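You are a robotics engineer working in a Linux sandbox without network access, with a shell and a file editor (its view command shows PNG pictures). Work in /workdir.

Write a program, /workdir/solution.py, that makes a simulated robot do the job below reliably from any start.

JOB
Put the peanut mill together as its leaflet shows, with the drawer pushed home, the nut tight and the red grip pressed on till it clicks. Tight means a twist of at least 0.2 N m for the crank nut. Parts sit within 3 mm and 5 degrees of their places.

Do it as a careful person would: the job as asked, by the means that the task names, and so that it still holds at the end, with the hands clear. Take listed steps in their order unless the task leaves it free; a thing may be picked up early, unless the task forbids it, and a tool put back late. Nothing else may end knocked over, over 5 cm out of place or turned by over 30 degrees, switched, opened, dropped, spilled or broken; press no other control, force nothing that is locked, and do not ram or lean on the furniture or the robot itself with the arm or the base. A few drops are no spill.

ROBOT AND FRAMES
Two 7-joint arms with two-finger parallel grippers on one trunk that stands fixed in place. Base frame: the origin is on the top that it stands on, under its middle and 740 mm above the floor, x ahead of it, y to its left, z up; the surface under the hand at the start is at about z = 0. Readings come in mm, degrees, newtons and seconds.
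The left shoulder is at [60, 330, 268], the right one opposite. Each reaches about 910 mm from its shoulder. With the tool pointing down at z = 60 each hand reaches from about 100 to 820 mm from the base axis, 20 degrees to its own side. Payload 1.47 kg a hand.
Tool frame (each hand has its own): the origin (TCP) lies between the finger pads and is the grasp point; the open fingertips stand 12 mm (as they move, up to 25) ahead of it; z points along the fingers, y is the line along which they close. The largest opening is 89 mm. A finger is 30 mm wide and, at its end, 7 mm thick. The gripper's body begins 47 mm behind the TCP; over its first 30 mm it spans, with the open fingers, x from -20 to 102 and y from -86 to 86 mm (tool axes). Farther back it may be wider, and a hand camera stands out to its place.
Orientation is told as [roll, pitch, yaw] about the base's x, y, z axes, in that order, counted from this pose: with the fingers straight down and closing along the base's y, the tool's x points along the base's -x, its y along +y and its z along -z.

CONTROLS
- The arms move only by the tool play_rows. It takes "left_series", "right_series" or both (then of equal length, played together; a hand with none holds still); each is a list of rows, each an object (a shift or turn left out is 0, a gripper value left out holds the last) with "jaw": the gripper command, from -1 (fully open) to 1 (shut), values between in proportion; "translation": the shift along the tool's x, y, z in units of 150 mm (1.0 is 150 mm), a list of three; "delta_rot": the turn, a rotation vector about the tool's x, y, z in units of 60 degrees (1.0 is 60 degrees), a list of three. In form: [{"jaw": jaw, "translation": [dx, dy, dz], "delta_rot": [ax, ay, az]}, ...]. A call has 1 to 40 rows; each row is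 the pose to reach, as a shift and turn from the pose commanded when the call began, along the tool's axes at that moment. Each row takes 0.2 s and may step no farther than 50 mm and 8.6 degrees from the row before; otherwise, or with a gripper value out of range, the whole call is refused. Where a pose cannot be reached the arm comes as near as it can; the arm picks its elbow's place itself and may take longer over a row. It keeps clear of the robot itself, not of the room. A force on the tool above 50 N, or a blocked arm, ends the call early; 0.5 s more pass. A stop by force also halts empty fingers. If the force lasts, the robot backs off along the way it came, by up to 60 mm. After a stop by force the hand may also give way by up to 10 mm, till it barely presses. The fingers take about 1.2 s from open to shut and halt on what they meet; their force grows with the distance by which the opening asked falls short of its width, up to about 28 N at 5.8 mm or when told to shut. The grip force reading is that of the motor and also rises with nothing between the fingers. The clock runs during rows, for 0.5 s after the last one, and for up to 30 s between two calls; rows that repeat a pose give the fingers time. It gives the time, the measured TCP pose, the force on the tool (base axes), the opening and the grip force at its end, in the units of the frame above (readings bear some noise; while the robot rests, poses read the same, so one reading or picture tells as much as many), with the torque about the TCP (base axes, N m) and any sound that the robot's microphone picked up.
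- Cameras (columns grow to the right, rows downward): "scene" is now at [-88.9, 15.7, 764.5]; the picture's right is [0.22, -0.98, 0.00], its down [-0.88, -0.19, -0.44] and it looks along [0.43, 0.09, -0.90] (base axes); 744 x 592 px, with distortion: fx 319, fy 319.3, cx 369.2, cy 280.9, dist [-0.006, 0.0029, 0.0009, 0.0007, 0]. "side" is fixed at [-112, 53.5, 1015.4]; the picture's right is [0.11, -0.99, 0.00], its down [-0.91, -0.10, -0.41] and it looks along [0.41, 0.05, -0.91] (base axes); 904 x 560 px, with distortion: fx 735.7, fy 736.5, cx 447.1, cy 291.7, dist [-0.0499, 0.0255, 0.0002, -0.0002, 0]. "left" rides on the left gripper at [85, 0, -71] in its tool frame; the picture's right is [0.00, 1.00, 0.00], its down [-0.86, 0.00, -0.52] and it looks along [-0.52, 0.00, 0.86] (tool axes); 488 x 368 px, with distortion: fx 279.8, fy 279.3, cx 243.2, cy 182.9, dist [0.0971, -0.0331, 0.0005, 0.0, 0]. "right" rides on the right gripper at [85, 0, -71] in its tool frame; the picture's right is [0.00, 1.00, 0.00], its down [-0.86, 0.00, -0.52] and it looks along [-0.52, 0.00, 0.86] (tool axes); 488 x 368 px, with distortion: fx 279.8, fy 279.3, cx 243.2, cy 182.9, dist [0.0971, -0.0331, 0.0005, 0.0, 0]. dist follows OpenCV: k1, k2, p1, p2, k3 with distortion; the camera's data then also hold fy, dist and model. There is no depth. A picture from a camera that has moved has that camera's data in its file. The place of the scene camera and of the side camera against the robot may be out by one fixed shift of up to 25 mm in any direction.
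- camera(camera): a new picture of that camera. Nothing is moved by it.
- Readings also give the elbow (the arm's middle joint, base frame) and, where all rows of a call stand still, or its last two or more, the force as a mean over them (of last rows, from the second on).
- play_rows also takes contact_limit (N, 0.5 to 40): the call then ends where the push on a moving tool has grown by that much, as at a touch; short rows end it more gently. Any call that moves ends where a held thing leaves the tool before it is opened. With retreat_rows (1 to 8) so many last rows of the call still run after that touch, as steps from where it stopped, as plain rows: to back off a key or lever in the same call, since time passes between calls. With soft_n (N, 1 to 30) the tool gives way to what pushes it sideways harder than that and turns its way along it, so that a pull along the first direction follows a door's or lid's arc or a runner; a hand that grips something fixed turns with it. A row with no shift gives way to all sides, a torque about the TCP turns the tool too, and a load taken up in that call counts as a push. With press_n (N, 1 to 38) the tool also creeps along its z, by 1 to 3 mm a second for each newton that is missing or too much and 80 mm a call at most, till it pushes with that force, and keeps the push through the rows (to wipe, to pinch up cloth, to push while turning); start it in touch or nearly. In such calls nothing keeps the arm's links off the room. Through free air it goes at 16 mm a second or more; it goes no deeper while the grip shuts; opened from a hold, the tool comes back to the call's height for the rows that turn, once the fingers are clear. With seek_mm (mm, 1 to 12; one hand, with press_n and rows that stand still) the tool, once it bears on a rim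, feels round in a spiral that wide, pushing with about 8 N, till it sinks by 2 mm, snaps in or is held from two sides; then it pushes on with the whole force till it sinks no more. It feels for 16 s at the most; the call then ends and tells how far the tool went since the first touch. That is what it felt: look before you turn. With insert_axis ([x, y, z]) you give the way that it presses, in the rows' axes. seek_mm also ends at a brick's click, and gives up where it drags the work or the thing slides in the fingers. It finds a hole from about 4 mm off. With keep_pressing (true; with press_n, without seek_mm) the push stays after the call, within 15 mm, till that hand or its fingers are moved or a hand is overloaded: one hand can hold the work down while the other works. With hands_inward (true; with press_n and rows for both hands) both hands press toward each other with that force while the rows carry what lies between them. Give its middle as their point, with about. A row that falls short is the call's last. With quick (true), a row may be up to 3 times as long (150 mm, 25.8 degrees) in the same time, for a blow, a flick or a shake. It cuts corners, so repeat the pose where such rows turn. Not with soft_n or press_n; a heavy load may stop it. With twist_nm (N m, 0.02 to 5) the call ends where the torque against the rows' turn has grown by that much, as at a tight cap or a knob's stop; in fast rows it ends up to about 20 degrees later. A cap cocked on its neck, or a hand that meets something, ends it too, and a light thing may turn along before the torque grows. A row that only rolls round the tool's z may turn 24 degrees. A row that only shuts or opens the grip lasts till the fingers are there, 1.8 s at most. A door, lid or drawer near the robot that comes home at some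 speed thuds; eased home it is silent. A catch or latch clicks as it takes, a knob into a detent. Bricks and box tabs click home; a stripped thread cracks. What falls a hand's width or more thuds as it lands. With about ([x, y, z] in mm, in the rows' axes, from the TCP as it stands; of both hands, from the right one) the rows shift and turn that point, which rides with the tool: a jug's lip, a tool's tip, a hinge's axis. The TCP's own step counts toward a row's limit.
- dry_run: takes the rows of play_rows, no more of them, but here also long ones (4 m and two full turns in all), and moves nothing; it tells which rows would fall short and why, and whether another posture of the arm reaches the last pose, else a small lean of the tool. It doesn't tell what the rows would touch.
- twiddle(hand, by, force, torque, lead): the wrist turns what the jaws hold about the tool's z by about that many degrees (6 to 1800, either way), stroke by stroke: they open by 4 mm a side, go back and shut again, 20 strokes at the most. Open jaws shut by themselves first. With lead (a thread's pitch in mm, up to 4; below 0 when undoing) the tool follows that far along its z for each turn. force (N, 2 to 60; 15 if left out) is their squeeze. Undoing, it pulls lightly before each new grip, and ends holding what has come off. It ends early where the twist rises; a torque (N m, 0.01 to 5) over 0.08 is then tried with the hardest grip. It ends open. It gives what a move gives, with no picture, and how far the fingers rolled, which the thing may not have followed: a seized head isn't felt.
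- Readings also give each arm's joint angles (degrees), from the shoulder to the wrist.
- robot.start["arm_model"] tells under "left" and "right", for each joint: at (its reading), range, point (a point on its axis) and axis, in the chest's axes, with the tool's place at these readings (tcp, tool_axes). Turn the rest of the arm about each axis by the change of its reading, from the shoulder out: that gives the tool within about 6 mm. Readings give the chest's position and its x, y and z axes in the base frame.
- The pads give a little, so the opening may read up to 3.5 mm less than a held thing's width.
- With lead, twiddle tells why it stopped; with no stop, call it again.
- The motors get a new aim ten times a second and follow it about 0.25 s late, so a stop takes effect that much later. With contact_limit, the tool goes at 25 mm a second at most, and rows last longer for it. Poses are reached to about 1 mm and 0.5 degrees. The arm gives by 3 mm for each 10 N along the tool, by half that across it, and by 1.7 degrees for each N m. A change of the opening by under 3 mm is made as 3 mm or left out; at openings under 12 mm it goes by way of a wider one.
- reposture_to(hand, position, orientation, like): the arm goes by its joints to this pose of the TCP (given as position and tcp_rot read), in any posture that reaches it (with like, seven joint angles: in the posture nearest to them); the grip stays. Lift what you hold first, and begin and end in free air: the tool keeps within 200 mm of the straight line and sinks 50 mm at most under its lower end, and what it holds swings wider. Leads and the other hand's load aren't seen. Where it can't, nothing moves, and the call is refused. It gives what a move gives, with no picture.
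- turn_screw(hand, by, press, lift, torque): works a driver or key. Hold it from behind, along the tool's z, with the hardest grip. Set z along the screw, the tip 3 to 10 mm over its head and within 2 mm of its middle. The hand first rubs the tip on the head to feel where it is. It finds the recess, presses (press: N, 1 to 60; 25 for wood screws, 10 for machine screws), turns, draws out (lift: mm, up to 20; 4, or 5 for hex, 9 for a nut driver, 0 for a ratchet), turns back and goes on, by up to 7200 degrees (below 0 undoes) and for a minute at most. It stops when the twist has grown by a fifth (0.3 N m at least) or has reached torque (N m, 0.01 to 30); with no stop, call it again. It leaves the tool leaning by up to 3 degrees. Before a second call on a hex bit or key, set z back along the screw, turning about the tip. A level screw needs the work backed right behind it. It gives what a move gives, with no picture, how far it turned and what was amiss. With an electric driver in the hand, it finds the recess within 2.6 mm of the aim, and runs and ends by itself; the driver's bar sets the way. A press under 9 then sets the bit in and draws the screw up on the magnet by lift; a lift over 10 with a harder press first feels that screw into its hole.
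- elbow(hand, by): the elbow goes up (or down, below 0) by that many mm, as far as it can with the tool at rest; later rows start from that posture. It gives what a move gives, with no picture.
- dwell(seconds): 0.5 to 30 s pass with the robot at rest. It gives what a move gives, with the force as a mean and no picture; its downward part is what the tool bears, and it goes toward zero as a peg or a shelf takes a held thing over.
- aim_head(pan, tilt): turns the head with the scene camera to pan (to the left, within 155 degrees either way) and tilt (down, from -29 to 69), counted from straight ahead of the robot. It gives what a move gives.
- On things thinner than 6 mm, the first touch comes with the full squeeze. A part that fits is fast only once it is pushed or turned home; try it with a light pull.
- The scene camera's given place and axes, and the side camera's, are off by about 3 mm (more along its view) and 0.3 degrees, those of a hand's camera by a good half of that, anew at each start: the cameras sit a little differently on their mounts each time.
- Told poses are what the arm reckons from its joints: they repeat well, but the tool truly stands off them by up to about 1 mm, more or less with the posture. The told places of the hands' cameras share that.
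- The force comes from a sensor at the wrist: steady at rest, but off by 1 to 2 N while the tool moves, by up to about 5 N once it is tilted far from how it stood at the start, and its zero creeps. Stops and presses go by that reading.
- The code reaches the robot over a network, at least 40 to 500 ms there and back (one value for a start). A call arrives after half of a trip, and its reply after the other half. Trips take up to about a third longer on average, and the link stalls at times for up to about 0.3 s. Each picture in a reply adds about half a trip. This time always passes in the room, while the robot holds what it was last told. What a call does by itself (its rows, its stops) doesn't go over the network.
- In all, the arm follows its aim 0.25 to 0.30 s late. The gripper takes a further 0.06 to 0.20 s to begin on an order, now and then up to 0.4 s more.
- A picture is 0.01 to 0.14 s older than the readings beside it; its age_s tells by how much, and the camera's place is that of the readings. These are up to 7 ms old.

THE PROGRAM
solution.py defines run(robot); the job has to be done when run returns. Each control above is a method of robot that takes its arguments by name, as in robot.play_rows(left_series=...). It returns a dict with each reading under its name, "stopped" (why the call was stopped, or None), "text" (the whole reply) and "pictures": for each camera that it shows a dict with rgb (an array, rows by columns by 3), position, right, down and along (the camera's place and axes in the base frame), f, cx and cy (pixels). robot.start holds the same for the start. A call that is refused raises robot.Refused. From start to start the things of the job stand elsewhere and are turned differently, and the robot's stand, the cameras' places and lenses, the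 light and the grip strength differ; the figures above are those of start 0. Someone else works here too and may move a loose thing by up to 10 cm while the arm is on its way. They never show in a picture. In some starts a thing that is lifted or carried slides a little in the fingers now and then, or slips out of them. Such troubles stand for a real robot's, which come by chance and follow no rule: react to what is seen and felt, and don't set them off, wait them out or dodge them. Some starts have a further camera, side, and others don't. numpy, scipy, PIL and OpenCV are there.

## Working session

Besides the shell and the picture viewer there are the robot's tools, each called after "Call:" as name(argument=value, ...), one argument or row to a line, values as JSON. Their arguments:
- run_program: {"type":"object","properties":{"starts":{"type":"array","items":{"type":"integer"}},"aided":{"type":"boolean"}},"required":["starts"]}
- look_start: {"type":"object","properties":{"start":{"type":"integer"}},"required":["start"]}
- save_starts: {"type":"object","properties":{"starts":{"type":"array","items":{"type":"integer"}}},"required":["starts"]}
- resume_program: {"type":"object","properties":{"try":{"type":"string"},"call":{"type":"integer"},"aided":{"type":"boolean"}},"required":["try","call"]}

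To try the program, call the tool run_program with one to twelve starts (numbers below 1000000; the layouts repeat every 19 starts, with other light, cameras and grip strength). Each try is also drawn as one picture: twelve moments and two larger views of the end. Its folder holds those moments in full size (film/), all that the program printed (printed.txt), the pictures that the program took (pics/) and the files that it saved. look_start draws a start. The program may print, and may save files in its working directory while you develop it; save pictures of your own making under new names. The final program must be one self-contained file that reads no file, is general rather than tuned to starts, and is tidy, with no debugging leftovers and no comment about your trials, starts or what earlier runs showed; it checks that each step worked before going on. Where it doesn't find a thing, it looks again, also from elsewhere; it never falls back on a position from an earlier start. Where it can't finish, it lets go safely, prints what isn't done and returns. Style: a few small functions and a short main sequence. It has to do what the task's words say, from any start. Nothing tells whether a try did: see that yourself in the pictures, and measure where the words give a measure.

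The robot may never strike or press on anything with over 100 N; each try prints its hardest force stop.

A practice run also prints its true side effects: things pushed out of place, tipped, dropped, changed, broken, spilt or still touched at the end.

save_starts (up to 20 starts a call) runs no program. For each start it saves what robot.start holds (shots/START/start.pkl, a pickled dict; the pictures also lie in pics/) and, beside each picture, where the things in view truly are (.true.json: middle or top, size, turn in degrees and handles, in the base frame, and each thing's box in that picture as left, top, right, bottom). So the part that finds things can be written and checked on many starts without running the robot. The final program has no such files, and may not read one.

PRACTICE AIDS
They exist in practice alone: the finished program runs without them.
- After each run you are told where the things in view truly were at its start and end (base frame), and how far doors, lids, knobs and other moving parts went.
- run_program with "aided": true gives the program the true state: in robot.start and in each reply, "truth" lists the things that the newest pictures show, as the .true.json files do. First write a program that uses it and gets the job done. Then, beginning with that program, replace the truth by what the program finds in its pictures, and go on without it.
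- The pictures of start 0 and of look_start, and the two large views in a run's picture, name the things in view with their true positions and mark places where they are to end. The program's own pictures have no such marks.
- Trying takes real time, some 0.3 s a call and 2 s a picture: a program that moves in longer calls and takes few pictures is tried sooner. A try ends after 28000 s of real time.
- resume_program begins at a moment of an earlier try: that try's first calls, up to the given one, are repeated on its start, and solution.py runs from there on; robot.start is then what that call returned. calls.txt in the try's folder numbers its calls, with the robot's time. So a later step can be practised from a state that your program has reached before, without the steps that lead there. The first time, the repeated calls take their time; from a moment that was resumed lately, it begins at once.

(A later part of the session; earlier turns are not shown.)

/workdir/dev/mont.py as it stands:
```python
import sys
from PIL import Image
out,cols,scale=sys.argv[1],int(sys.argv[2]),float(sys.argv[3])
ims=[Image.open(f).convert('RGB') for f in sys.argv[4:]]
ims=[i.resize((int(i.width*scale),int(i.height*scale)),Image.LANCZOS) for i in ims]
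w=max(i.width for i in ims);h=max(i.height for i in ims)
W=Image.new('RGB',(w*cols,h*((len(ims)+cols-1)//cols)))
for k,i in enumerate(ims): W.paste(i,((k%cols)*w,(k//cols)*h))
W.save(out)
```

```bash
cd /workdir; cat src/h_steps.py src/i_crank.py
```

```text
# ---------------------------------------------------------------- the steps

# For each part of the stack: the heights (above the body's foot) at which it first meets the mill
# and at which it sits, and the part on which it is centred.
SEATS = {"ring": (76, 66, "body"), "spindle": (88, 57.5, "body"), "hopper": (171, 76, "ring"),
         "guide": (164, 124.8, "spindle"), "crank": (171, 147.4, "guide"), "nut": (171, 166, "crank"),
         "grip": (171.5, 157.5, "crank")}
PIN, NUT_HOME = 69.5, 160
PROBES = [(0, 0)] + [(r * np.cos(a), r * np.sin(a)) for r, n in ((1.1, 6), (2.2, 10)) for a in np.arange(n) * 2 * np.pi / n]


def seat(cell, name, yaw, height=None):
    """The pose of a part over the middle of the one that it goes on."""
    _, level, base = SEATS[name]
    x, y, _ = apply(cell.poses[base], (PIN * (name == "grip"), 0, {"body": 70, "spindle": 95}.get(base, 15)))
    return flat(x, y, BOARD_TOP + (height or level), yaw)


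def seats(cell, name, yaws=ALL_ROUND):
    """The poses in which a part may sit, and the way down to them."""
    meet, level, _ = SEATS[name]
    return np.array([seat(cell, name, yaw) for yaw in yaws]), ((shift(z=meet - level + 25), 0),)


def height(arm):
    return (arm.T @ arm.held[1])[2, 3] - BOARD_TOP


def near_seat(cell, name, within):
    return name in cell.poses and norm((cell.poses[name] - seat(cell, name, 0))[:3, 3]) < within


def sits(cell, name):
    return near_seat(cell, name, 5) and tilt_of(cell.poses[name]) < 9


def sits_already(cell, name):
    """Whether an earlier attempt has got the part into its place after all."""
    if near_seat(cell, name, 30):
        locate(cell, name)
    return sits(cell, name)


def aim(cell, arm):
    """Looks at the held part and at what it goes on."""
    views = [cell.look(a) for a in (arm, cell.mate(arm)) if a is arm or a.helping]
    check_hold(cell, arm, *views)
    confirm(cell, SEATS[arm.held[0]][2], views, (1.5, 1.5, 0.5, 0.2, 0.2, 1))


def lower(cell, arm, yaw, low_enough):
    """Lowers the held part onto the mill by touch; where it lands too high, it tries again a little aside."""
    name = arm.held[0]
    meet, level, _ = SEATS[name]
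    aim(cell, arm)
    steer(arm, seat(cell, name, yaw, meet + 12), 5, contact_limit=4)
    start = meet + 4
    for probe in PROBES:
        steer(arm, shift(*probe) @ seat(cell, name, yaw, start + 3), 3)
        aim(cell, arm)
        for stop, step in (start, 2), (min(start, level + 16), 3), (level - 4, 1.2):
            if steer(arm, shift(*probe) @ seat(cell, name, yaw, stop), step, contact_limit=6 if name == "grip" else 3)["stopped"]:
                break
        if height(arm) < low_enough:
            return
        start = height(arm) + 3
        arm.line(shift(z=6) @ arm.T, 3)
    raise Trouble("the %s does not go into its place" % name)


def release(cell, arm):
    """Lets go of a part on the mill and looks whether it sits."""
    name = arm.held[0]
    let_go(cell, arm)
    if not (confirm(cell, name, [cell.look(arm)], (2, 2, 1.5, 2, 2, 4)) and sits(cell, name)):
        raise Trouble("the %s does not sit in its place" % name)


def stack(cell, name):
    if sits_already(cell, name):
        return
    yaws = heading(cell.poses["body"][:, 0]) + np.array((0, 120, 240) if name == "guide" else ALL_ROUND)
    arm = fetch(cell, name, *seats(cell, name, yaws))
    goal = carry(cell, arm, *seats(cell, name, yaws))
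    lower(cell, arm, heading(goal[:, 0]), SEATS[name][1] + 2.8)
    release(cell, arm)


def in_runway(cell, body):
    return [name for name in SEATS if name in cell.poses
            and RUNWAY.gap(apply(inv(body) @ cell.poses[name], SHAPES[name].points)).min() < 0]


def roomy_pose(cell):
    """The body's nearest pose from which the leaflet, or an upright spindle, is out of the drawer's way."""
    def clearance(name, poses, skip):
        points = np.vstack([apply(shift(z=20) @ T, SHAPES[name].hull) for T in poses])
        return cell.gap(np.c_[points, np.zeros(len(points))][None], skip)[0]

    body = cell.poses["body"]
    others = np.vstack([apply(T, SHAPES[name].hull) for name, T in cell.poses.items() if name != "body"])
    moves = sorted(itertools.product(range(-90, 91, 10), range(-90, 91, 10), range(-96, 97, 8)),
                   key=lambda m: (np.hypot(*m[:2]) / 42) ** 4 + (m[2] / 25) ** 4)
    for move in np.array(moves, float):
        way = [shift(*share * move[:2]) @ body @ turn(z=share * move[2]) for share in (0.3, 0.65, 1)]
        if clearance("drawer", [way[-1] @ shift(0, -116)], cell.poses) < (19 if move.any() else 9):
            continue
        if "spindle" in in_runway(cell, way[-1]) and tilt_of(cell.poses["spindle"]) < 20:
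            continue
        if not move.any() or (cell.off_board(apply(way[-1], SHAPES["body"].hull)).max() < 0
                              and all(SHAPES["body"].gap(apply(inv(T), others)).min() > 6 for T in way)):
            return way[-1]
    return body


def make_room(cell):
    """Slides the body a little, and takes parts aside, if the drawer needs their room."""
    goal = roomy_pose(cell)
    if not np.allclose(goal, cell.poses["body"]):
        plan = plan_move(cell, "body", goal[None], ())
        if not plan:
            raise Trouble("no hand can take the body")
        clasp(cell, "body", *plan)
        steer(plan[0], goal, 3, turning=2, contact_limit=25)
        let_go(cell, plan[0])
        check_mill(cell)
    for _ in range(10):
        for name in in_runway(cell, cell.poses["body"])[:1]:
            locate(cell, name)
            with contextlib.suppress(Again):
                restage(cell, name)


def slide_drawer_in(cell):
    """Carries the drawer into the opening as far as the fingers let it go."""
    def at(y, z=13.5):
        return cell.poses["body"] @ shift(0, y, z)
    ways = (at(-57) @ inv(at(-116)), 0), (at(-57) @ inv(at(-116)), 50), (shift(z=50), 0)
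    arm = fetch(cell, "drawer", at(-116)[None], ways)
    carry(cell, arm, at(-116)[None], ways)
    for y, z in (-116, 25), (-114, 13.5):
        view = cell.look(arm)
        check_hold(cell, arm, view)
        confirm(cell, "body", [view], (1.5, 1.5, 0.3, 0.1, 0.1, 1))
        steer(arm, at(y, z), 5, contact_limit=5)
    for x, z in (0, 0), (0, 1.2), (1.5, 0.6), (-1.5, 0.6), (0, -1):
        steer(arm, at(-112, 13.5 + z) @ shift(x), 3)
        steer(arm, at(-57, 13.5 + z) @ shift(x), 2, contact_limit=5)
        if (inv(at(0)) @ arm.T @ arm.held[1])[1, 3] > -66:
            return let_go(cell, arm)
        steer(arm, at(-118, 14), 5)
        check_hold(cell, arm, cell.look(arm))
    raise Trouble("the drawer does not go into the opening")


def push(cell, tools, start, end, force):
    """Pushes with the shut fingers from the poses' start to their end; gives how far short of it they stopped."""
    ways = (end @ inv(start), 0), (shift(z=50), 0)
    plans = [(arm, *arm.reach(start @ tools, 0, (), ways[1:])) for arm in cell.arms if not arm.helping]
    arm, postures, cost = min(plans, key=lambda plan: (plan[2] + slant_cost(start @ tools)).min())
    k = (cost + slant_cost(start @ tools)).argmin()
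    if cost[k] == np.inf:
        raise Trouble("no hand reaches the drawer's knob")
    arm.jaws(0)
    arm.go(postures[k])
    arm.line(start @ tools[k], 5, contact_limit=5)
    arm.line(end @ tools[k], 1.5, contact_limit=force)
    short = norm((end @ tools[k] - arm.T)[:3, 3])
    arm.line(start @ tools[k], 10)
    arm.line(shift(z=60) @ arm.T, 15)
    arm.jaws(WIDEST)
    return short


def fit_drawer(cell, name):
    if name not in cell.poses or norm((inv(cell.poses["body"]) @ cell.poses[name])[:2, 3]) > 80:
        make_room(cell)
        slide_drawer_in(cell)
    tools = np.array([shift(0, -71.5, 22) @ turn(z=yaw) @ pinch(0, 7) for yaw in (90, 270)])
    for force in 8, 16, 30:
        body = cell.poses["body"]
        out = (inv(body) @ cell.poses[name])[1, 3]
        short = push(cell, tools, body @ shift(0, out - 10, 12.3), body @ shift(0, -15, 12.3), force)
        cell.poses[name] = body @ shift(0, -15 - short, 12.3)
        views = glances(cell, [(apply(body, (0, -50, 40)), heading(body[:, 1]) + aside, 10, 220) for aside in (-50, 50)])
        confirm(cell, "body", views, (3, 3, 0.3, 0.1, 0.1, 2))
        if confirm(cell, name, views) and (inv(cell.poses["body"]) @ cell.poses[name])[1, 3] > -21.5:
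            return
    raise Trouble("the drawer does not go home")


def holding_pose(crank, beneath=False):
    """The level tool pose that has the crank's end between the fingers, or on top of the shut fingers."""
    x, y, _ = apply(crank, (PIN, 0, 0))
    return flat(x, y, BOARD_TOP + SEATS["crank"][1] - 15.5 * beneath, heading(crank[:, 0])) @ shift(fingertip(8) - 10) @ turn(y=90) @ DOWN


def team(cell, yaws):
    """A yaw of the crank at which one hand can hold its end while the other works from above.

    Gives (yaw, helper, its posture on the way in, its posture when holding) or None.
    """
    tools = np.array([holding_pose(seat(cell, "crank", yaw)) for yaw in yaws])
    above = np.array([seat(cell, "crank", yaw, 172) @ pinch(27, 4.5) for yaw in ALL_ROUND])
    best, plan = np.inf, None
    for helper in cell.arms:
        postures, cost = helper.reach(tools, 32, ("crank", "nut", "grip"), ((EYE, 50),))
        for k in np.flatnonzero(cost < 30):
            holding = helper.solve(tools[k:k + 1], postures[k:k + 1])[0][0]
            work = cell.mate(helper).reach(above, 40, ("crank", "nut", "grip", "spindle"), ((shift(z=45), 0),), holding)[1]
            total = cost[k] + np.minimum(work, 20).mean()
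            if (work < 20).sum() >= 6 and total < best:
                best, plan = total, (yaws[k], helper, postures[k], holding)
    return plan


def best_yaw(cell):
    plan = team(cell, np.arange(0, 360, 10))
    if not plan:
        raise Trouble("the two hands can't work together at the crank")
    return plan[0]


def roll(arm, angle, step, **options):
    """Turns the tool about its own axis; clockwise from above for a tool that points down."""
    n = max(1, int(np.ceil(abs(angle) / step)))
    return arm.play([{"delta_rot": [0, 0, angle * k / n / 60]} for k in range(1, n + 1)], **options)


def roll_range(cell, arm, width):
    """How far the tool can roll back and forth from where it is."""
    limits = []
    for way in -1, 1:
        angles = way * np.arange(5, 340, 5)
        q = arm.q + np.outer(angles * arm.spin, np.arange(7) == 6)
        free = (np.abs(q[:, 6]) < 162) & (arm.gap(q, width, ("crank", "nut", "grip", "spindle", "guide")) > 1)
        limits.append(way * 5 * np.argmin(free))
    return limits


def rollable(arm, tools, angle, width, skip):
    """The posture above one of the tool poses from which the tool can roll by the angle, and the pose's index."""
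    postures, cost = arm.reach(tools, width, skip, ((shift(z=45), 0),))
    for share in 0.5, 1:
        rolled = postures + np.eye(7)[6] * share * angle * arm.spin
        cost[(np.abs(rolled[:, 6]) > 162) | (arm.gap(rolled, width, skip, mate_q=arm.cell.mate(arm).rest) < 2)] = np.inf
    return cost.min(), arm, postures[cost.argmin()], cost.argmin()


def note_crank(cell, T):
    cell.poses["crank"] = T
    if "grip" in cell.mill:
        cell.poses["grip"] = T @ shift(PIN, 0, 8.4)


def find_crank(cell):
    """Looks which way the crank points."""
    def tried(angle):
        note_crank(cell, seat(cell, "crank", yaw + angle) @ turn(y=1 if "nut" in cell.mill else 5))
        return match(cell, "crank", cell.poses["crank"], views, (1.5, 1.5, 0.7, 2, 2, 4))

    yaw = heading(cell.poses["crank"][:, 0])
    views = glances(cell, [(seat(cell, "crank", 0)[:3, 3], None, 18, 220)])
    for angles in (0, -6, 6), range(0, 360, 8):
        T, share = max(map(tried, angles), key=lambda f: f[1])
        note_crank(cell, T)
        if DEBUG: print("crank share", share)
        if share > FOUND:
            return heading(T[:, 0])
    raise Trouble("the crank is not on the spindle")


def turn_crank(cell, yaw):
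    """Turns the crank to a yaw, by its hub or by the nut on it."""
    level, width = (21.4, 27.4) if "nut" in cell.mill else (7, 22)
    skip = ("crank", "nut", "grip", "spindle")
    for attempt in range(6):
        now = find_crank(cell)
        angle = np.clip(wrap(now - yaw), -100, 100)
        if abs(angle) < 1.5 + 0.5 * attempt:
            return
        tools = np.array([seat(cell, "crank", now + flip) @ shift(z=level) @ pinch(width, 4.5) for flip in (0, 180)])
        cost, arm, posture, k = min((rollable(arm, tools, angle, width + 20, skip) for arm in cell.arms), key=lambda p: p[0])
        if cost == np.inf:
            break
        arm.go(posture)
        arm.jaws(width + 20)
        for rise in 15, 0:
            arm.line(shift(z=rise) @ tools[k], 4, contact_limit=4)
        arm.jaws(0)
        roll(arm, angle, 6, twist_nm=0.1)
        arm.jaws(width + 14)
        arm.line(shift(z=50) @ arm.T, 10)
        arm.jaws(WIDEST)
        note_crank(cell, seat(cell, "crank", now - angle))
    raise Trouble("the crank can't be turned to its place")


def fit_crank(cell, name):
    """Sets the crank on the spindle and turns it, pressing lightly, till it sinks over the hexagon."""
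    if sits_already(cell, name):
        return
    level = SEATS[name][1]
    yaw = best_yaw(cell) + 70
    arm = fetch(cell, name, *seats(cell, name, [yaw - 35]))
    goals, ways = seats(cell, name, yaw + np.array([0, 20, -20, 40, -40, 80, -80, 130, -130, 180]))
    for k, goal in enumerate(goals):
        cost, _, posture, _ = rollable(arm, goal[None] @ inv(arm.held[1]), 75, arm.width + 14, (name, "spindle"))
        if cost < np.inf:
            break
    yaw = heading(carry(cell, arm, goals[k:k + 1], ways)[:, 0])
    lower(cell, arm, yaw, level + 14.5)
    for probe in PROBES[:7]:
        steer(arm, shift(*probe) @ seat(cell, name, yaw, height(arm) + 1.5), 3)
        roll(arm, 70, 2.5, press_n=2)
        arm.line(shift(z=level - 3 - height(arm)) @ arm.T, 1.2, contact_limit=4)
        if height(arm) < level + 2.8:
            return release(cell, arm)
    raise Trouble("the crank does not go over the hexagon")


def prepare_top(cell, name):
    """Has one hand hold the crank's end; the other lowers the part onto its place, unless it is there already."""
    there = sits_already(cell, name) or near_seat(cell, name, 8) and tilt_of(cell.poses[name]) < 6
    plan = team(cell, [find_crank(cell)])
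    if not plan:
        turn_crank(cell, best_yaw(cell))
        plan = team(cell, [find_crank(cell)])
    if not plan:
        raise Trouble("no hand can hold the crank")
    _, helper, posture, holding = plan
    worker = cell.mate(helper)
    if not there:
        fetch(cell, name, *seats(cell, name), [worker], holding)
    helper.go(posture)
    confirm(cell, "crank", [cell.look(helper)], (1, 1, 0.7, 1.5, 1.5, 3))
    goal = holding_pose(cell.poses["crank"], name == "grip")
    helper.jaws(34 if name == "nut" else 0)
    for back, below in (25, 5), (0, 5), (0, 0):
        helper.line(shift(z=-below) @ goal @ shift(z=-back), 3, contact_limit=3)
    helper.helping = True
    if norm((goal - helper.T)[:3, 3]) > 3:
        raise Trouble("the fingers met something at the crank's end")
    if name == "nut":
        helper.jaws(18)
    if not there:
        lower(cell, worker, heading(carry(cell, worker, *seats(cell, name))[:, 0]), SEATS[name][1] + 2.8)
    return worker, helper


def go_above(arm, tools, width):
    """Brings the tool above one of the poses, and gives that pose."""
    postures, cost = arm.reach(tools, width, ("crank", "nut", "grip", "spindle"), ((shift(z=25), 0),))
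    if cost.min() == np.inf:
        raise Trouble("the %s hand can't reach the top of the mill" % arm.side)
    arm.go(postures[cost.argmin()])
    return tools[cost.argmin()]


def regrip_nut(cell, arm, angle):
    """Lets the nut go, rolls by the angle and grips it again with the tool on the mill's axis."""
    arm.jaws(38)
    roll(arm, angle, 22)
    arm.line(flat(*cell.poses["body"][:2, 3], cell.poses["nut"][2, 3] + 10, heading(-arm.T[:, 0])) @ pinch(27.4, 4.5), 3)
    idle = arm.twist
    arm.jaws(0)
    if abs(arm.width - 27.5) > 3:
        raise Trouble("the nut is not between the fingers")
    return idle


def run_nut_down(cell, arm):
    """Screws the nut down in long strokes till it meets the crank."""
    for _ in range(25):
        back, forth = roll_range(cell, arm, 38)
        regrip_nut(cell, arm, back)
        arm.play([{}] * 3, press_n=12)
        stopped = roll(arm, forth - back, 20, press_n=12, twist_nm=0.1)["stopped"]
        cell.poses["nut"][2, 3] = max(BOARD_TOP + NUT_HOME, cell.poses["nut"][2, 3] - (forth - back) / 360)
        if stopped:
            return
    raise Trouble("the nut does not run down")


def tighten_nut(cell, arm, helper):
    """Turns the nut in small steps, with the fingers closing across the crank; gives the greatest twist."""
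    most = 0
    for _ in range(3):
        back, forth = roll_range(cell, arm, 38)
        across = wrap(heading(arm.T[:, 0]) - heading(helper.T[:, 2]) - 24, 180)
        idle = regrip_nut(cell, arm, min(across + np.array([-180, 0, 180]), key=lambda a: max(back - a, a + 48 - forth)))
        for _ in range(6):
            roll(arm, 8, 2)
            most = max(most, arm.twist - idle)
            if most > 0.3:
                return most
    return most


def fit_nut(cell, name):
    worker, helper = prepare_top(cell, name)
    if worker.held:
        roll(worker, min(90, roll_range(cell, worker, 30)[1]), 15, press_n=4)
        cell.poses[name], worker.held = seat(cell, name, 0), None
    else:
        top = np.array([seat(cell, name, yaw, cell.poses[name][2, 3] - BOARD_TOP + 10) for yaw in ALL_ROUND])
        tool = go_above(worker, top @ pinch(27.4, 4.5), 45)
        worker.jaws(45)
        worker.line(tool, 4, contact_limit=4)
    for _ in range(3):
        run_nut_down(cell, worker)
        tight = tighten_nut(cell, worker, helper) > 0.23
        if tight:
            break
    withdraw(worker)
    cell.poses[name] = seat(cell, name, 0, NUT_HOME)
    seen = confirm(cell, name, [cell.look(worker), cell.look(helper)], (1.5, 1.5, 2, 1, 1, 1))
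    withdraw(helper)
    if not (tight and seen and cell.poses[name][2, 3] < BOARD_TOP + NUT_HOME + 2.5):
        raise Trouble("the nut is not tight on the crank")
```

```bash
cd /workdir; cat src/j_main.py; cat dev/live.py dev/dbg.py dev/truth.py dev/live.sh dev/build.sh dev/v.sh dev/l.sh dev/p.sh
```

```text
def press_between(cell, worker, helper):
    """Presses harder step by step, the lower hand keeping its height, till it snaps; then eases off."""
    level, zero, steps = helper.T, worker.force[2], np.zeros(2)

    def move(*series):
        worker.call("play_rows", **{worker.side + "_series": [{"translation": [0, 0, down / 150]} for down, _ in series],
                                    helper.side + "_series": [{"translation": [up / 150, 0, 0]} for _, up in series]})

    for _ in range(45):
        if snapped(cell) or worker.force[2] - zero > 40:
            break
        step = 1.5, np.clip(level[2, 3] - helper.T[2, 3] + 0.3, 0, 1.5)
        move(step, step)
        steps += step
    move(*np.outer(np.linspace(0.1, 1, 10), (-5 - 0.35 * worker.force[2], -1.5 + 0.15 * helper.force[2])))


def snapped(cell):
    return "snap" in cell.heard or "click" in cell.heard


def fit_grip(cell, name):
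    """Sets the grip on its pin and presses it home with the shut fingers, the other hand's fingers under the crank."""
    cell.heard = ""
    worker, helper = prepare_top(cell, name)
    if worker.held:
        release(cell, worker)
    top = seat(cell, name, 0) @ shift(z=36)
    worker.jaws(0)
    tool = go_above(worker, np.array([top @ turn(z=yaw) @ pinch(0, 0) for yaw in ALL_ROUND]), 0)
    worker.line(shift(z=5) @ tool, 4, contact_limit=4)
    worker.line(shift(z=-4) @ tool, 1, contact_limit=3)
    helper.line(shift(z=2) @ helper.T, 0.7, contact_limit=3)
    press_between(cell, worker, helper)
    withdraw(worker)
    helper.line(shift(z=-3) @ helper.T)
    withdraw(helper)
    if not snapped(cell):
        raise Trouble("the grip has not clicked")


def point_crank(cell, _):
    """Leaves the crank pointing as in the leaflet."""
    turn_crank(cell, heading(cell.poses["body"][:, 0]))


# ---------------------------------------------------------------- the job

def find_parts(cell, _):
    survey(cell)
    if "body" not in cell.poses:
        raise Trouble("the body is nowhere to be seen")


STEPS = {"body": find_parts, "drawer": fit_drawer, "ring": stack, "spindle": stack, "hopper": stack, "guide": stack,
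         "crank": fit_crank, "nut": fit_nut, "grip": fit_grip}


def recover(cell):
    """Backs both hands out, and sets down what they still hold."""
    for arm in sorted(cell.arms, key=lambda a: a.helping):
        if arm.held and arm.width < arm.grip - 3:
            arm.held = None
        if not arm.held:
            arm.jaws(arm.width + 14)
        arm.retrace()
        arm.helping = False
    for arm in cell.arms:
        for stance in stances_for(arm.held[0]) if arm.held else ():
            with contextlib.suppress(Trouble):
                if arm.held:
                    set_down(cell, arm, free_poses(cell, arm.held[0], stance))
        if arm.held:
            raise Trouble("the %s can't be set down" % arm.held[0])
        arm.jaws(WIDEST)


def persist(cell, step, name, attempts=6):
    """Does a step, starting it over when something goes wrong; tells whether it got done."""
    for attempt in range(attempts):
        try:
            if attempt:
                recover(cell)
            if cell.mill:
                check_mill(cell)
            step(cell, name)
            return True
        except (Trouble, cell.robot.Refused) as trouble:
            print("%s, attempt %d: %s" % (name, attempt + 1, trouble))
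    return False


def run(robot):
    cell = Cell(robot)
    for arm in cell.arms:
        arm.calibrate(robot.start["pictures"][arm.side])
        arm.line(shift(-20, 0, 235 - arm.T[2, 3]) @ arm.T)
        arm.trail = []
    for name, step in STEPS.items():
        if not persist(cell, step, name):
            break
        cell.mill.append(name)
    else:
        persist(cell, point_crank, "crank", 2)
    for finish in functools.partial(recover, cell), *[arm.park for arm in cell.arms]:
        with contextlib.suppress(Trouble, robot.Refused):
            finish()
    missing = [name for name in STEPS if name not in cell.mill]
    print("Not done: " + ", ".join(missing) if missing else "The mill is put together.")


# ---- debugging layer for whole runs
import sys
RESUME=None
ALL=['drawer','ring','spindle','hopper','guide','crank','nut','grip']
CLOCK=[0]
def dump(cell,tag):
    pickle.dump((cell.poses,cell.board,cell.mill,[(a.lens,a.held,a.helping,a.grip) for a in cell.arms]),open('s_%s_%.1f.pkl'%(tag,CLOCK[0]),'wb'))
def wrap_fn(name,before=None,after=None):
    f=globals()[name]
    def g(*a,**k):
        if before: before(*a,**k)
        r=f(*a,**k)
        if after: after(r,*a,**k)
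        return r
    globals()[name]=g
_c2=Arm.call
def c2(self,control,**k):
    r=_c2(self,control,**k); CLOCK[0]=r['clock']
    if r.get('heard'): log('HEARD',r['heard'])
    if r['stopped'] and 'as much as was asked' not in r['stopped'] and 'twist' not in r['stopped'] and 'torque' not in r['stopped']: log('STOP',self.side,control,r['stopped'][:150])
    return r
Arm.call=c2
LOGF=[]
_print=print
def log(*a,**k):
    with open('log.txt','a') as f: _print('%.0f'%CLOCK[0],*a,file=f,**k)
def print(*a,**k):
    log(*a,**k)
    if 'attempt' in str(a[0]) or 'mill is' in str(a[0]) or 'Not done' in str(a[0]): _print('%.0f'%CLOCK[0],*a,**k)
def true_now(cell,names):
    r=cell.robot.camera(camera='scene')
    if 'truth' not in r: return
    TP=truth_poses(r['truth']); B=TP.get('body',cell.poses.get('body',EYE))
    f=lambda T:'(%.0f %.0f %.1f t%.0f y%.0f)'%(*T[:3,3],tilt_of(T),heading(T[:3,0]))
    log(' TRUE body',f(B),*[n+f(inv(B)@TP[n]) for n in names if n in TP])
def step_done(r,cell,step,name,*a):
    log('DONE',name,r,'real %.0f'%(time.time()-T0)); 
    if name=='body': [log('  ',n,pose(T)) for n,T in cell.poses.items()]
    true_now(cell,[n for n in ALL if n in cell.mill[-2:]+[name] or n=='spindle' and n in cell.mill]); dump(cell,name)
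T0=time.time()
wrap_fn('persist',None,step_done)
wrap_fn('clasp',lambda cell,name,arm,g,w,q:log('clasp',name,arm.side,'tilt %.0f/%.0f'%(tilt_of(cell.poses[name]@g@DOWN),tilt_of(g@DOWN)),pose(cell.poses[name])),lambda r,cell,name,arm,g,w,q:log(' width',arm.width,w))
wrap_fn('set_down',lambda cell,arm,g:log('set_down',arm.held[0]))
wrap_fn('recover',lambda cell:dump(cell,'trouble'))
wrap_fn('look_round',lambda cell,n:log('look_round',n),lambda r,cell,n:log(' ->',pose(cell.poses[n]) if n in cell.poses else None))
wrap_fn('survey',lambda cell:log('survey'))
wrap_fn('search',None,lambda r,cell,n,*a:log('search',n,'%.2f'%r[1]))
wrap_fn('team',None,lambda r,cell,y:log('team',r and (round(r[0]),r[1].side)))
wrap_fn('find_crank',None,lambda r,cell:log('crank yaw %.1f'%r))
def confirm(cell,name,views,doubt=(4,4,.7,.5,.5,4)):
    T,share=match(cell,name,cell.poses[name],views,doubt); log('  confirm',name,'%.2f'%share,(T-cell.poses[name])[:3,3].round(1))
    if share<.3:
        for v in views: overlay(v,[(SHAPES[name],T)],'%s %.0f'%(name,CLOCK[0]))
    if share>FOUND: cell.poses[name]=T
    return share>FOUND
_steer=steer
def steer(arm,p,step=10,**o):
    r=_steer(arm,p,step,**o)
    if r['stopped']: log('  touch',arm.held[0],'h %.1f'%height(arm),'miss',(arm.T@arm.held[1]-p)[:3,3].round(1),'F',arm.force.round(1))
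    return r
_roll=roll
def roll(arm,a,step,**o):
    r=_roll(arm,a,step,**o); log('  roll %.0f'%a,o,'z %.1f'%arm.T[2,3],'F',arm.force.round(1),'M',r[arm.side+'_moment'],'q7 %.0f'%arm.q[6],'STOP' if r['stopped'] else ''); return r
def dline(self,goal,step=30,turning=8,**o):
    r=_line(self,goal,step,turning,**o); e=norm((goal-self.T)[:3,3])
    if not self.held and r['stopped'] or e>3 and not r['stopped']: log('  line',self.side,'miss %.1f'%e,self.force.round(1),'stopped' if r['stopped'] else [v for k,v in r.items() if 'reach' in k])
    return r
Arm.line=dline
if RESUME:
    def run(robot):
        cell=Cell(robot); cell.poses,cell.board,cell.mill,st=pickle.load(open(RESUME,'rb')); tag=os.path.basename(RESUME).split('_')[1]
        for a,x in zip(cell.arms,st): a.lens,a.held,a.helping,a.grip=x
        if tag=='trouble': recover(cell)
        elif tag not in cell.mill: cell.mill.append(tag)
        for name,step in STEPS.items():
            if name in cell.mill: continue
            if not persist(cell,step,name,ATTEMPTS): return
            cell.mill.append(name)
            if name==UNTIL: return
        persist(cell,point_crank,'crank',2)
        for a in cell.arms: a.park()
        true_now(cell,ALL)

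import pickle,time,os
np.set_printoptions(precision=2,suppress=True,linewidth=170)
NPIC=[0]
def overlay(v,items,tag):
    im=cv2.resize(v.rgb[:,:,::-1],None,fx=2,fy=2,interpolation=cv2.INTER_CUBIC); im=(255*(im/255.)**0.7).astype(np.uint8)
    for k,(sh,T) in enumerate(items):
        P,D=visible_edges(sh,T,v,[x for j,x in enumerate(items) if j!=k])
        if len(P):
            for p in v.project(apply(T,P))*2+.5: cv2.circle(im,(int(round(p[0]*8)),int(round(p[1]*8))),7,[(0,255,0),(255,0,255),(0,255,255)][k%3],-1,cv2.LINE_AA,3)
    cv2.putText(im,tag,(5,25),0,.8,(0,0,255),2)
    cv2.imwrite('o%03d_%s.jpg'%(NPIC[0],tag.replace(' ','_')),im); NPIC[0]+=1
def say(tag,arm,r):
    print('%-14s t=%.0f p=%s F=%s M=%s w=%.1f gf=%.0f %s %s'%(tag,r['clock'],arm.T[:3,3].round(1),arm.force.round(1),np.array(r[arm.side+'_moment']).round(2),arm.width,r[arm.side+'_grasp_force'],(r['stopped'] or '')[:70],{k:v for k,v in r.items() if k not in STD and v and 'mean force' not in k and 'joints allow' not in k and 'stopped in' not in k}or''))
STD={'clock','stopped','text','pictures','truth','chest position','chest axes','head pan, tilt','arm_model'}|{s+k for s in('left','right') for k in('_position','_tcp_rot','_wrist_force','_moment','_gripper_width','_grasp_force','_joint angles','_elbow')}
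def pose(T): return '%s tilt %.1f yaw %.1f'%(T[:3,3].round(2),tilt_of(T),heading(T[:3,0]))

def restore(robot,path):
    cell=Cell(robot); cell.poses,cell.board,st=pickle.load(open(path,'rb'))
    for a,(l,h) in zip(cell.arms,st): a.lens,a.held=l,h
    return cell
_call=Arm.call; VERB=True
def dcall(self,control,**k):
    q0=self.q
    try:
        r=_call(self,control,**k)
        if control=='reposture_to' and (r['stopped'] or np.abs(self.q-k['like']).max()>15): print('STOPPED',q0.round(),np.round(k['like']),self.q.round(),r['stopped'])
        return r
    except self.cell.robot.Refused as e:
        if VERB: print('REFUSED',control,self.q.round(),np.round(k.get('like',0)),str(e)[:300], self.gap(np.array(k['like'])).round() if 'like' in k else '')
        raise
Arm.call=dcall
_line=Arm.line
def dline(self,goal,step=30,turning=8,**o):
    r=_line(self,goal,step,turning,**o); e=norm((goal-self.T)[:3,3])
    if VERB>1 or (e>3 and not r['stopped']) or (r['stopped'] and 'contact' not in r['stopped'] and 'touch' not in r['stopped']): print('LINE',self.side,'t=%.1f miss %.1f'%(r['clock'],e),self.force.round(1),r['stopped'],{k:v for k,v in r.items() if k not in STD and v and 'mean force' not in k})
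    return r
Arm.line=dline
def DEBUG(*a): pass

TRUE_NAMES = {'peanut mill body':'body','meal drawer':'drawer','grinding ring':'ring','grinding spindle':'spindle','mill hopper':'hopper','spindle guide':'guide','mill crank':'crank','crank nut':'nut','crank grip':'grip','peanut mill board':'board'}
CENTRE = dict(body=(0,0,38),drawer=(0,0,21.5),ring=(0,0,11),spindle=(0,0,56.5),hopper=(0,0,28),guide=(0,0,10.2),crank=(34.5,0,12),nut=(0,0,7),grip=(0,0,18),board=(0,0,11.6))
def truth_poses(things):
    out={}
    for t in things:
        n=TRUE_NAMES.get(t['name'])
        if n:
            T=flat(*t['centre'],t['yaw']+(90 if n=='board' else 0))@turn(y=t['tilt'])@shift(*-np.array(CENTRE[n]))
            if not t['tilt'] and abs(T[2,3]-12)<1: T[2,3]=12
            if n=='board': T[2,3]=0
            out[n]=T
    return out
#!/bin/bash
# live.sh [run_dir tag [until] [attempts]]: builds the debugging program, to start over or to resume
cd /workdir; dev/build.sh dev/truth.py dev/dbg.py dev/live.py
if [ -n "$1" ]; then f=$(ls -t runs/$1/s_$2*.pkl | head -1); t=$(echo $f | sed 's/.*_\([0-9.]*\)\.pkl/\1/')
sed -i "s#^RESUME=None#RESUME='/workdir/$f'; UNTIL='$3'; ATTEMPTS=${4:-2}#" solution.py
echo $f call $(awk -v t=$t '$2+0<=t+0.05 && $4!="camera" {n=$1} END{print n}' runs/$1/calls.txt); fi
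python -m pyflakes solution.py 2>/dev/null | head; python -c "import ast;ast.parse(open('solution.py').read())"
#!/bin/bash
# usage: build.sh extra files...
cd /workdir; cat src/*.py "$@" > solution.py
#!/bin/bash
# filtered log: hides routine lines
d=${1:-$(ls -dt /workdir/runs/*/ | head -1)}; d=/workdir/runs/$(basename $d)
python3 - $d <<'P'
import sys,re
for l in open(sys.argv[1]+'/log.txt'):
    l=l.rstrip(); w=l.split()
    v=[abs(float(x)) for x in re.findall(r'-?\d+\.\d*',l.split('[',1)[1])] if '[' in l else [0]
    if len(w)<2: continue
    if w[1]=='confirm' and float(w[3])>=.31 and max(v)<2.5: continue
    if w[1]=='hold' and float(w[3])>=.3 and max(v[:3])<2.5 and max(v[3:]+[0])<6: continue
    if w[1]=='width' and abs(float(w[2])-float(w[3]))<2.5: continue
    if w[1]=='search' and float(w[3])>.31: continue
    if w[1]=='roll' and 'STOP' not in l and ('{}' in l and w[2]!='8' or 'press_n\': 12' in l or w[2]=='8' and float(re.findall(r'M \[.*, (.*)\]',l)[0])<.25): continue
    if w[1]=='STOPPED' and l.endswith('None') or len(w)>2 and w[2].startswith('[') and 'tilt' in l and w[1] not in('->',): continue
    if w[1] in('team','survey') or w[1]=='DONE' and w[3]=='True' or w[1:3]==['crank','share'] and float(w[3])>.31: continue
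    print(re.sub(' +',' ',l)[:190])
P
#!/bin/bash
d=${1:-$(ls -dt /workdir/runs/*/ | head -1)}; d=/workdir/runs/$(basename $d); cut -c1-${2:-200} $d/log.txt
#!/bin/bash
d=$(ls -dt /workdir/runs/*/ | head -1); echo $d; cut -c1-${1:-250} $d/printed.txt
```

```bash
cd /workdir; dev/v.sh 036_start38 | tail -60; ls runs/036_start38 | head -60
```

```text
796 clasp nut left tilt 0/0 [ 386.09 -247.18 12.25] tilt 0.0 yaw 0.0
853 touch nut h 165.0 miss [ 0.1 -0.3 3. ] F [ 0.4 0.7 -0.5]
855 roll 90 {'press_n': 4} z 208.5 F [2. 1.3 1.9] M [0.06, 0.06, 0.03] q7 -76
964 roll 320 {'press_n': 12, 'twist_nm': 0.1} z 198.5 F [-0.4 0.4 -1.1] M [-0.03, 0.06, -0.02] q7 -1 STOP
976 roll 8 {} z 202.1 F [ 1.8 2.5 -0.4] M [-0.01, 0.04, 0.33] q7 -26
989 TRUE body (361 30 12.0 t0 y-95) spindle(-0 0 57.5 t1 y91) guide(-0 1 124.8 t0 y119) crank(-1 1 147.6 t1 y32) nut(1 1 160.0 t1 y-44)
1000 crank yaw -62.6
1016 clasp grip left tilt 60/90 [ 128.24 -268.71 10.58] tilt 82.0 yaw 120.2
1038 line left miss 10.8 [ 0.2 1. -1.7] ["row 2 (row 2: the arm would meet the robot's body; short by 4.0 mm and 0.0 degrees)"]
1040 set_down grip
1056 touch grip h 10.2 miss [-0.3 -0. 7.8] F [ 0.3 1.4 -0.8]
1066 clasp grip left tilt 7/75 [ 301.34 -132.35 22.11] tilt 82.2 yaw -149.9
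1101 confirm crank 0.10 [ 2.8 0.4 -0.8]
1120 confirm crank 0.15 [ 1.6 0.9 -0.1]
1124 confirm crank 0.13 [-0.7 0.8 0.2]
1130 touch grip h 172.1 miss [ 1. -0.9 18.6] F [0.9 0.6 0.1]
1133 confirm crank 0.12 [ 0.6 -0.7 -0.4]
1139 touch grip h 170.4 miss [ 0. -1.5 16.9] F [1.4 0.4 0.3]
1142 confirm crank 0.04 [ 0.3 2.5 -0.1]
1148 touch grip h 169.5 miss [ 0.9 -0.4 16. ] F [1. 0.1 0.6]
1151 confirm crank 0.13 [0.4 3.1 0.3]
1157 touch grip h 169.4 miss [ 0.4 -0.5 15.9] F [1.6 0.7 0.5]
1160 confirm crank 0.19 [3. 3. 0.3]
1166 touch grip h 169.1 miss [ 0.6 -0.6 15.6] F [1.2 0.4 0.8]
1169 confirm crank 0.22 [3.6 2.3 0.2]
1175 touch grip h 168.0 miss [ 1. -1.4 14.5] F [1. 0.9 0.1]
1178 confirm crank 0.23 [4.6 1.9 0.1]
1184 touch grip h 167.5 miss [ 1. -1. 14.] F [1.3 0.6 0.5]
1187 confirm crank 0.19 [4. 1.7 0.2]
1194 touch grip h 167.5 miss [ 0. -1.7 14. ] F [1.3 0.6 0.4]
1196 confirm crank 0.15 [4.1 1.3 0.1]
1203 touch grip h 167.7 miss [ 0.6 -0.9 14.2] F [1.5 0.5 0.7]
1205 confirm crank 0.15 [4.2 1.3 0. ]
1211 touch grip h 167.3 miss [ 0. -0.9 13.8] F [1.1 0.4 0.8]
1214 confirm crank 0.17 [ 4.4 0.6 -0.1]
1226 HEARD thud
1228 confirm grip 0.02 [-0.3 0.1 -0. ]
1228 grip, attempt 1: the grip does not sit in its place
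1247 confirm body 0.37 [ 3.1 -3.7 -0. ]
1250 confirm grip 0.05 [-0.2 -2. 0. ]
1250 look_round grip
1291 -> [ 335.7 -178.77 22.43] tilt 82.0 yaw -7.4
1298 crank share 0.07642898694833201
1298 crank share 0.09559244191369028
1298 grip, attempt 2: the crank is not on the spindle
1310 crank share 0.1982009637622872
1310 crank share 0.1053235279290392
1310 grip, attempt 3: the crank is not on the spindle
1321 crank share 0.09173985581896538
1321 crank share 0.15510962397287764
1321 grip, attempt 4: the crank is not on the spindle
1332 crank share 0.14962063163268743
1332 crank share 0.10972252567763893
1332 grip, attempt 5: the crank is not on the spindle
1344 crank share 0.06148715484403633
1344 crank share 0.12906910395834528
1344 grip, attempt 6: the crank is not on the spindle
1344 DONE grip False real 2472
1344 TRUE body (368 24 12.0 t0 y-89) spindle(2 -2 57.5 t2 y89) crank(1 -1 147.2 t2 y31) nut(3 1 160.0 t2 y-46) grip(188 -14 10.8 t83 y-12)
1357 Not done: grip
calls.txt
film
film.png
log.txt
o000_body_465.jpg
o001_spindle_557.jpg
o002_crank_1101.jpg
o003_crank_1120.jpg
o004_crank_1120.jpg
o005_crank_1124.jpg
o006_crank_1124.jpg
o007_crank_1133.jpg
o008_crank_1133.jpg
o009_crank_1142.jpg
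o010_crank_1142.jpg
o011_crank_1151.jpg
o012_crank_1151.jpg
o013_crank_1160.jpg
o014_crank_1160.jpg
o015_crank_1169.jpg
o016_crank_1169.jpg
o017_crank_1178.jpg
o018_crank_1178.jpg
o019_crank_1187.jpg
o020_crank_1187.jpg
o021_crank_1196.jpg
o022_crank_1196.jpg
o023_crank_1205.jpg
o024_crank_1205.jpg
o025_crank_1214.jpg
o026_crank_1214.jpg
o027_grip_1228.jpg
o028_grip_1250.jpg
pics
printed.txt
s_body_119.8.pkl
s_crank_762.7.pkl
s_drawer_285.0.pkl
s_grip_1343.5.pkl
s_guide_710.0.pkl
s_hopper_661.2.pkl
s_nut_989.1.pkl
s_ring_356.9.pkl
s_spindle_601.0.pkl
s_trouble_1227.5.pkl
s_trouble_1297.5.pkl
s_trouble_1309.5.pkl
s_trouble_1320.9.pkl
s_trouble_1332.3.pkl
s_trouble_1343.5.pkl
s_trouble_523.1.pkl
solution.py
```

```bash
cd /workdir/runs/036_start38; python ../../dev/mont.py /workdir/v/m.jpg 2 0.7 o002_crank_1101.jpg o003_crank_1120.jpg o004_crank_1120.jpg o026_crank_1214.jpg; awk '$1>985 && $1<1125' log.txt | cut -c1-200
```

```text
989 DONE nut True real 1853
989  TRUE body (361 30 12.0 t0 y-95) spindle(-0 0 57.5 t1 y91) guide(-0 1 124.8 t0 y119) crank(-1 1 147.6 t1 y32) nut(1 1 160.0 t1 y-44)
998   confirm body 0.49 [ 0.3 -0.3 -0. ]
1000 crank share 0.6465960979118236
1000 crank yaw -62.6
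1000 team (-63, 'right')
1010   confirm grip 0.32 [-1.  -0.6 -0.1]
1016 clasp grip left tilt 60/90 [ 128.24 -268.71   10.58] tilt 82.0 yaw 120.2
1026   confirm grip 0.40 [ 0.5 -1.2 -0.3]
1037  width 36.1 36
1038   line left miss 10.8 [ 0.2  1.  -1.7] ["row 2 (row 2: the arm would meet the robot's body; short by 4.0 mm and 0.0 degrees)"]
1040   hold grip 0.37 1040 slid 0.41 1040 [-0.4 -0.3  0.2] [-0. -0.  1.]
1040 set_down grip
1048   hold grip 0.4 1048 [ 0.1  0.3 -0.4] [ 1.  0. -0.]
1056   touch grip h 10.2 miss [-0.3 -0.   7.8] F [ 0.3  1.4 -0.8]
1066   confirm grip 0.33 [ 0.4  0.1 -0.1]
1066 clasp grip left tilt 7/75 [ 301.34 -132.35   22.11] tilt 82.2 yaw -149.9
1071   confirm grip 0.46 [ 0.3 -0.6  0.1]
1082  width 27.3 27.8
1085   hold grip 0.59 1085 [ 0.9 -0.5 -1.6] [ 0. -0.  1.]
1101   confirm crank 0.10 [ 2.8  0.4 -0.8]
1120   hold grip 0.4 1120 [-2.3 -0.4  1.6] [0. 5. 1.]
1120   confirm crank 0.15 [ 1.6  0.9 -0.1]
1124   hold grip 0.41 1124 [ 0.5 -0.   0.4] [ 0. -0. -0.]
1124   confirm crank 0.13 [-0.7  0.8  0.2]
```

View /workdir/v/m.jpg

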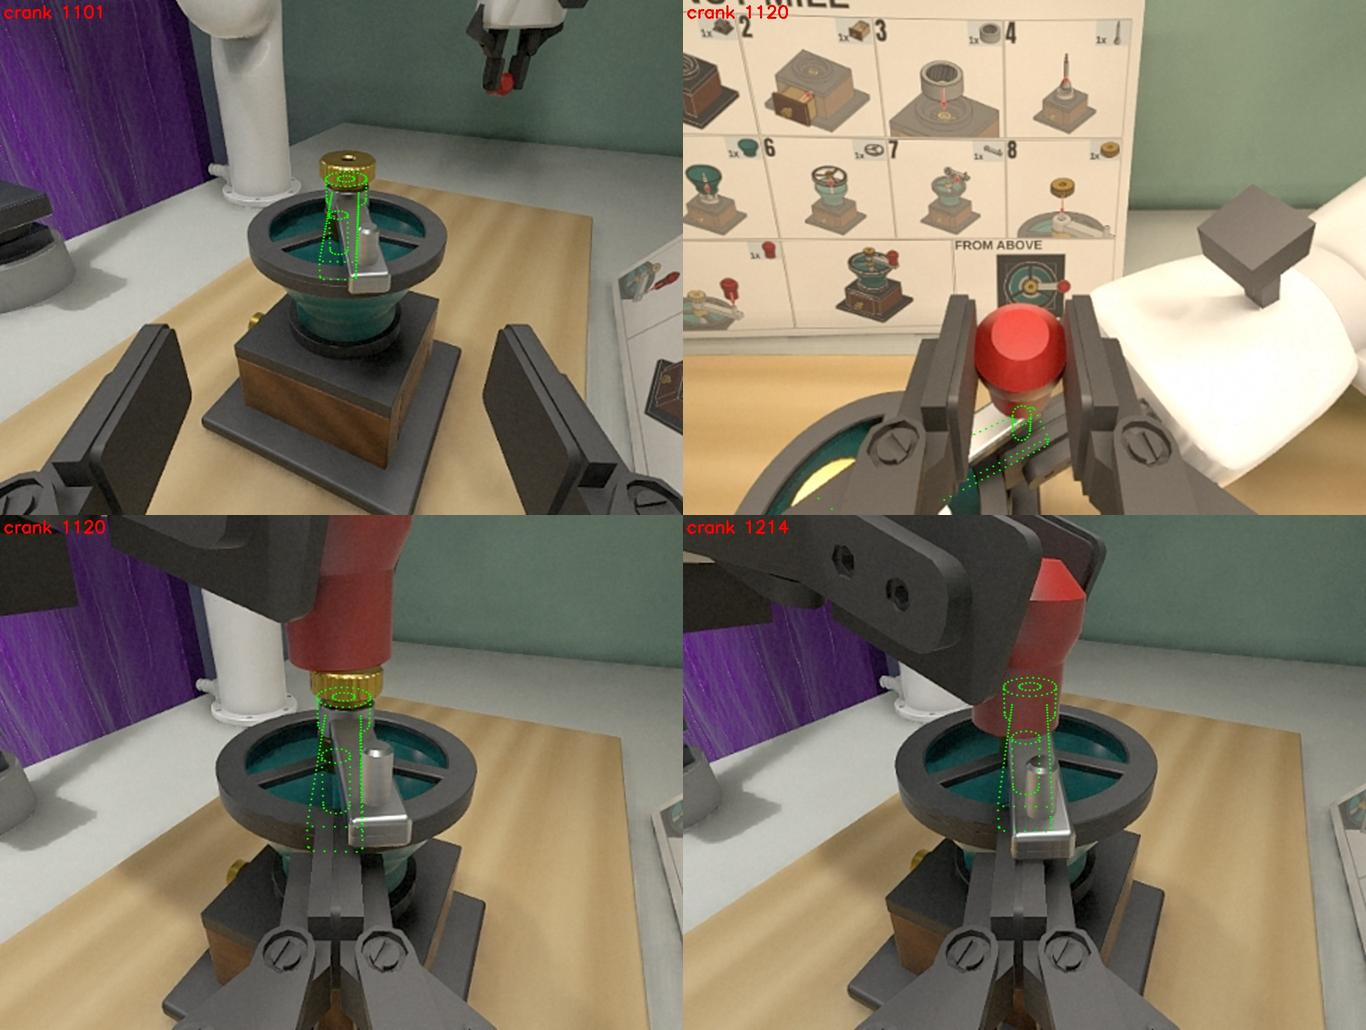

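```bash
cd /workdir/runs/036_start38; cat printed.txt | cut -c1-400; awk '$2+0>985 && $2+0<1105' calls.txt | cut -c1-220; ls film pics | head -40
```

```text
523 spindle, attempt 1: the spindle does not go into its place
1228 grip, attempt 1: the grip does not sit in its place
1298 grip, attempt 2: the crank is not on the spindle
1310 grip, attempt 3: the crank is not on the spindle
1321 grip, attempt 4: the crank is not on the spindle
1332 grip, attempt 5: the crank is not on the spindle
1344 grip, attempt 6: the crank is not on the spindle
1357 Not done: grip
533 987.2 s play_rows
534 989.1 s play_rows
535 989.5 s camera
536 993.8 s reposture_to
537 996.2 s reposture_to
538 997.7 s reposture_to
539 998.1 s camera
540 1000.1 s reposture_to
541 1000.4 s camera
542 1003.1 s reposture_to
543 1005.0 s reposture_to
544 1007.3 s reposture_to
545 1009.5 s reposture_to
546 1010.0 s camera
547 1014.0 s reposture_to
548 1016.1 s reposture_to
549 1016.4 s dry_run
550 1018.5 s play_rows
551 1021.5 s reposture_to
552 1024.6 s reposture_to
553 1026.2 s reposture_to
554 1026.7 s camera
555 1028.6 s play_rows
556 1028.9 s dry_run
557 1030.9 s play_rows
558 1032.8 s play_rows
559 1034.9 s play_rows
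560 1036.6 s play_rows
561 1037.9 s play_rows
562 1039.8 s play_rows
563 1040.2 s camera
564 1043.3 s reposture_to
565 1045.7 s reposture_to
566 1047.9 s reposture_to
567 1048.4 s camera
568 1051.5 s play_rows
569 1055.7 s play_rows
570 1057.5 s play_rows
571 1059.9 s play_rows
572 1061.6 s play_rows
573 1064.2 s reposture_to
574 1066.3 s reposture_to
575 1066.7 s camera
576 1068.1 s play_rows
577 1070.8 s reposture_to
578 1071.2 s camera
579 1073.0 s play_rows
580 1073.5 s dry_run
581 1075.5 s play_rows
582 1077.4 s play_rows
583 1079.7 s play_rows
584 1081.7 s play_rows
585 1083.4 s play_rows
586 1085.2 s play_rows
587 1085.7 s camera
588 1088.2 s reposture_to
589 1090.7 s reposture_to
590 1092.7 s reposture_to
591 1095.2 s reposture_to
592 1098.2 s reposture_to
593 1101.4 s reposture_to
594 1101.8 s camera
595 1104.4 s play_rows
film:
00_0s.png
01_37s.png
02_120s.png
03_203s.png
04_287s.png
05_378s.png
06_581s.png
07_755s.png
08_891s.png
09_990s.png
10_1222s.png
11_1357s.png

pics:
000_left.json
000_left.png
000_right.json
000_right.png
000_scene.json
000_scene.png
000_side.json
000_side.png
007_left.json
007_left.png
010_left.json
010_left.png
012_left.json
012_left.png
015_left.json
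015_left.png
018_left.json
018_left.png
020_left.json
020_left.png
027_right.json
027_right.png
029_right.json
029_right.png
032_right.json
```

```bash
cd /workdir/runs/036_start38; ls pics | awk -F_ '$1>530 && $1<600' | grep png | tr '\n' ' '; cd pics; python ../../../dev/mont.py /workdir/v/m.jpg 3 1 539_*.png 541_*.png 546_*.png 554_*.png 563_*.png 567_*.png 575_*.png 578_*.png 587_*.png
```

```text
574_left.png 575_right.png 580_scene.png 584_left.png 586_left.png 591_right.png 599_left.png Traceback (most recent call last):
  File "/workdir/runs/036_start38/pics/../../../dev/mont.py", line 4, in <module>
    ims=[Image.open(f).convert('RGB') for f in sys.argv[4:]]
         ~~~~~~~~~~^^^
    fp = builtins.open(filename, "rb")
FileNotFoundError: [Errno 2] No such file or directory: '539_*.png'
```

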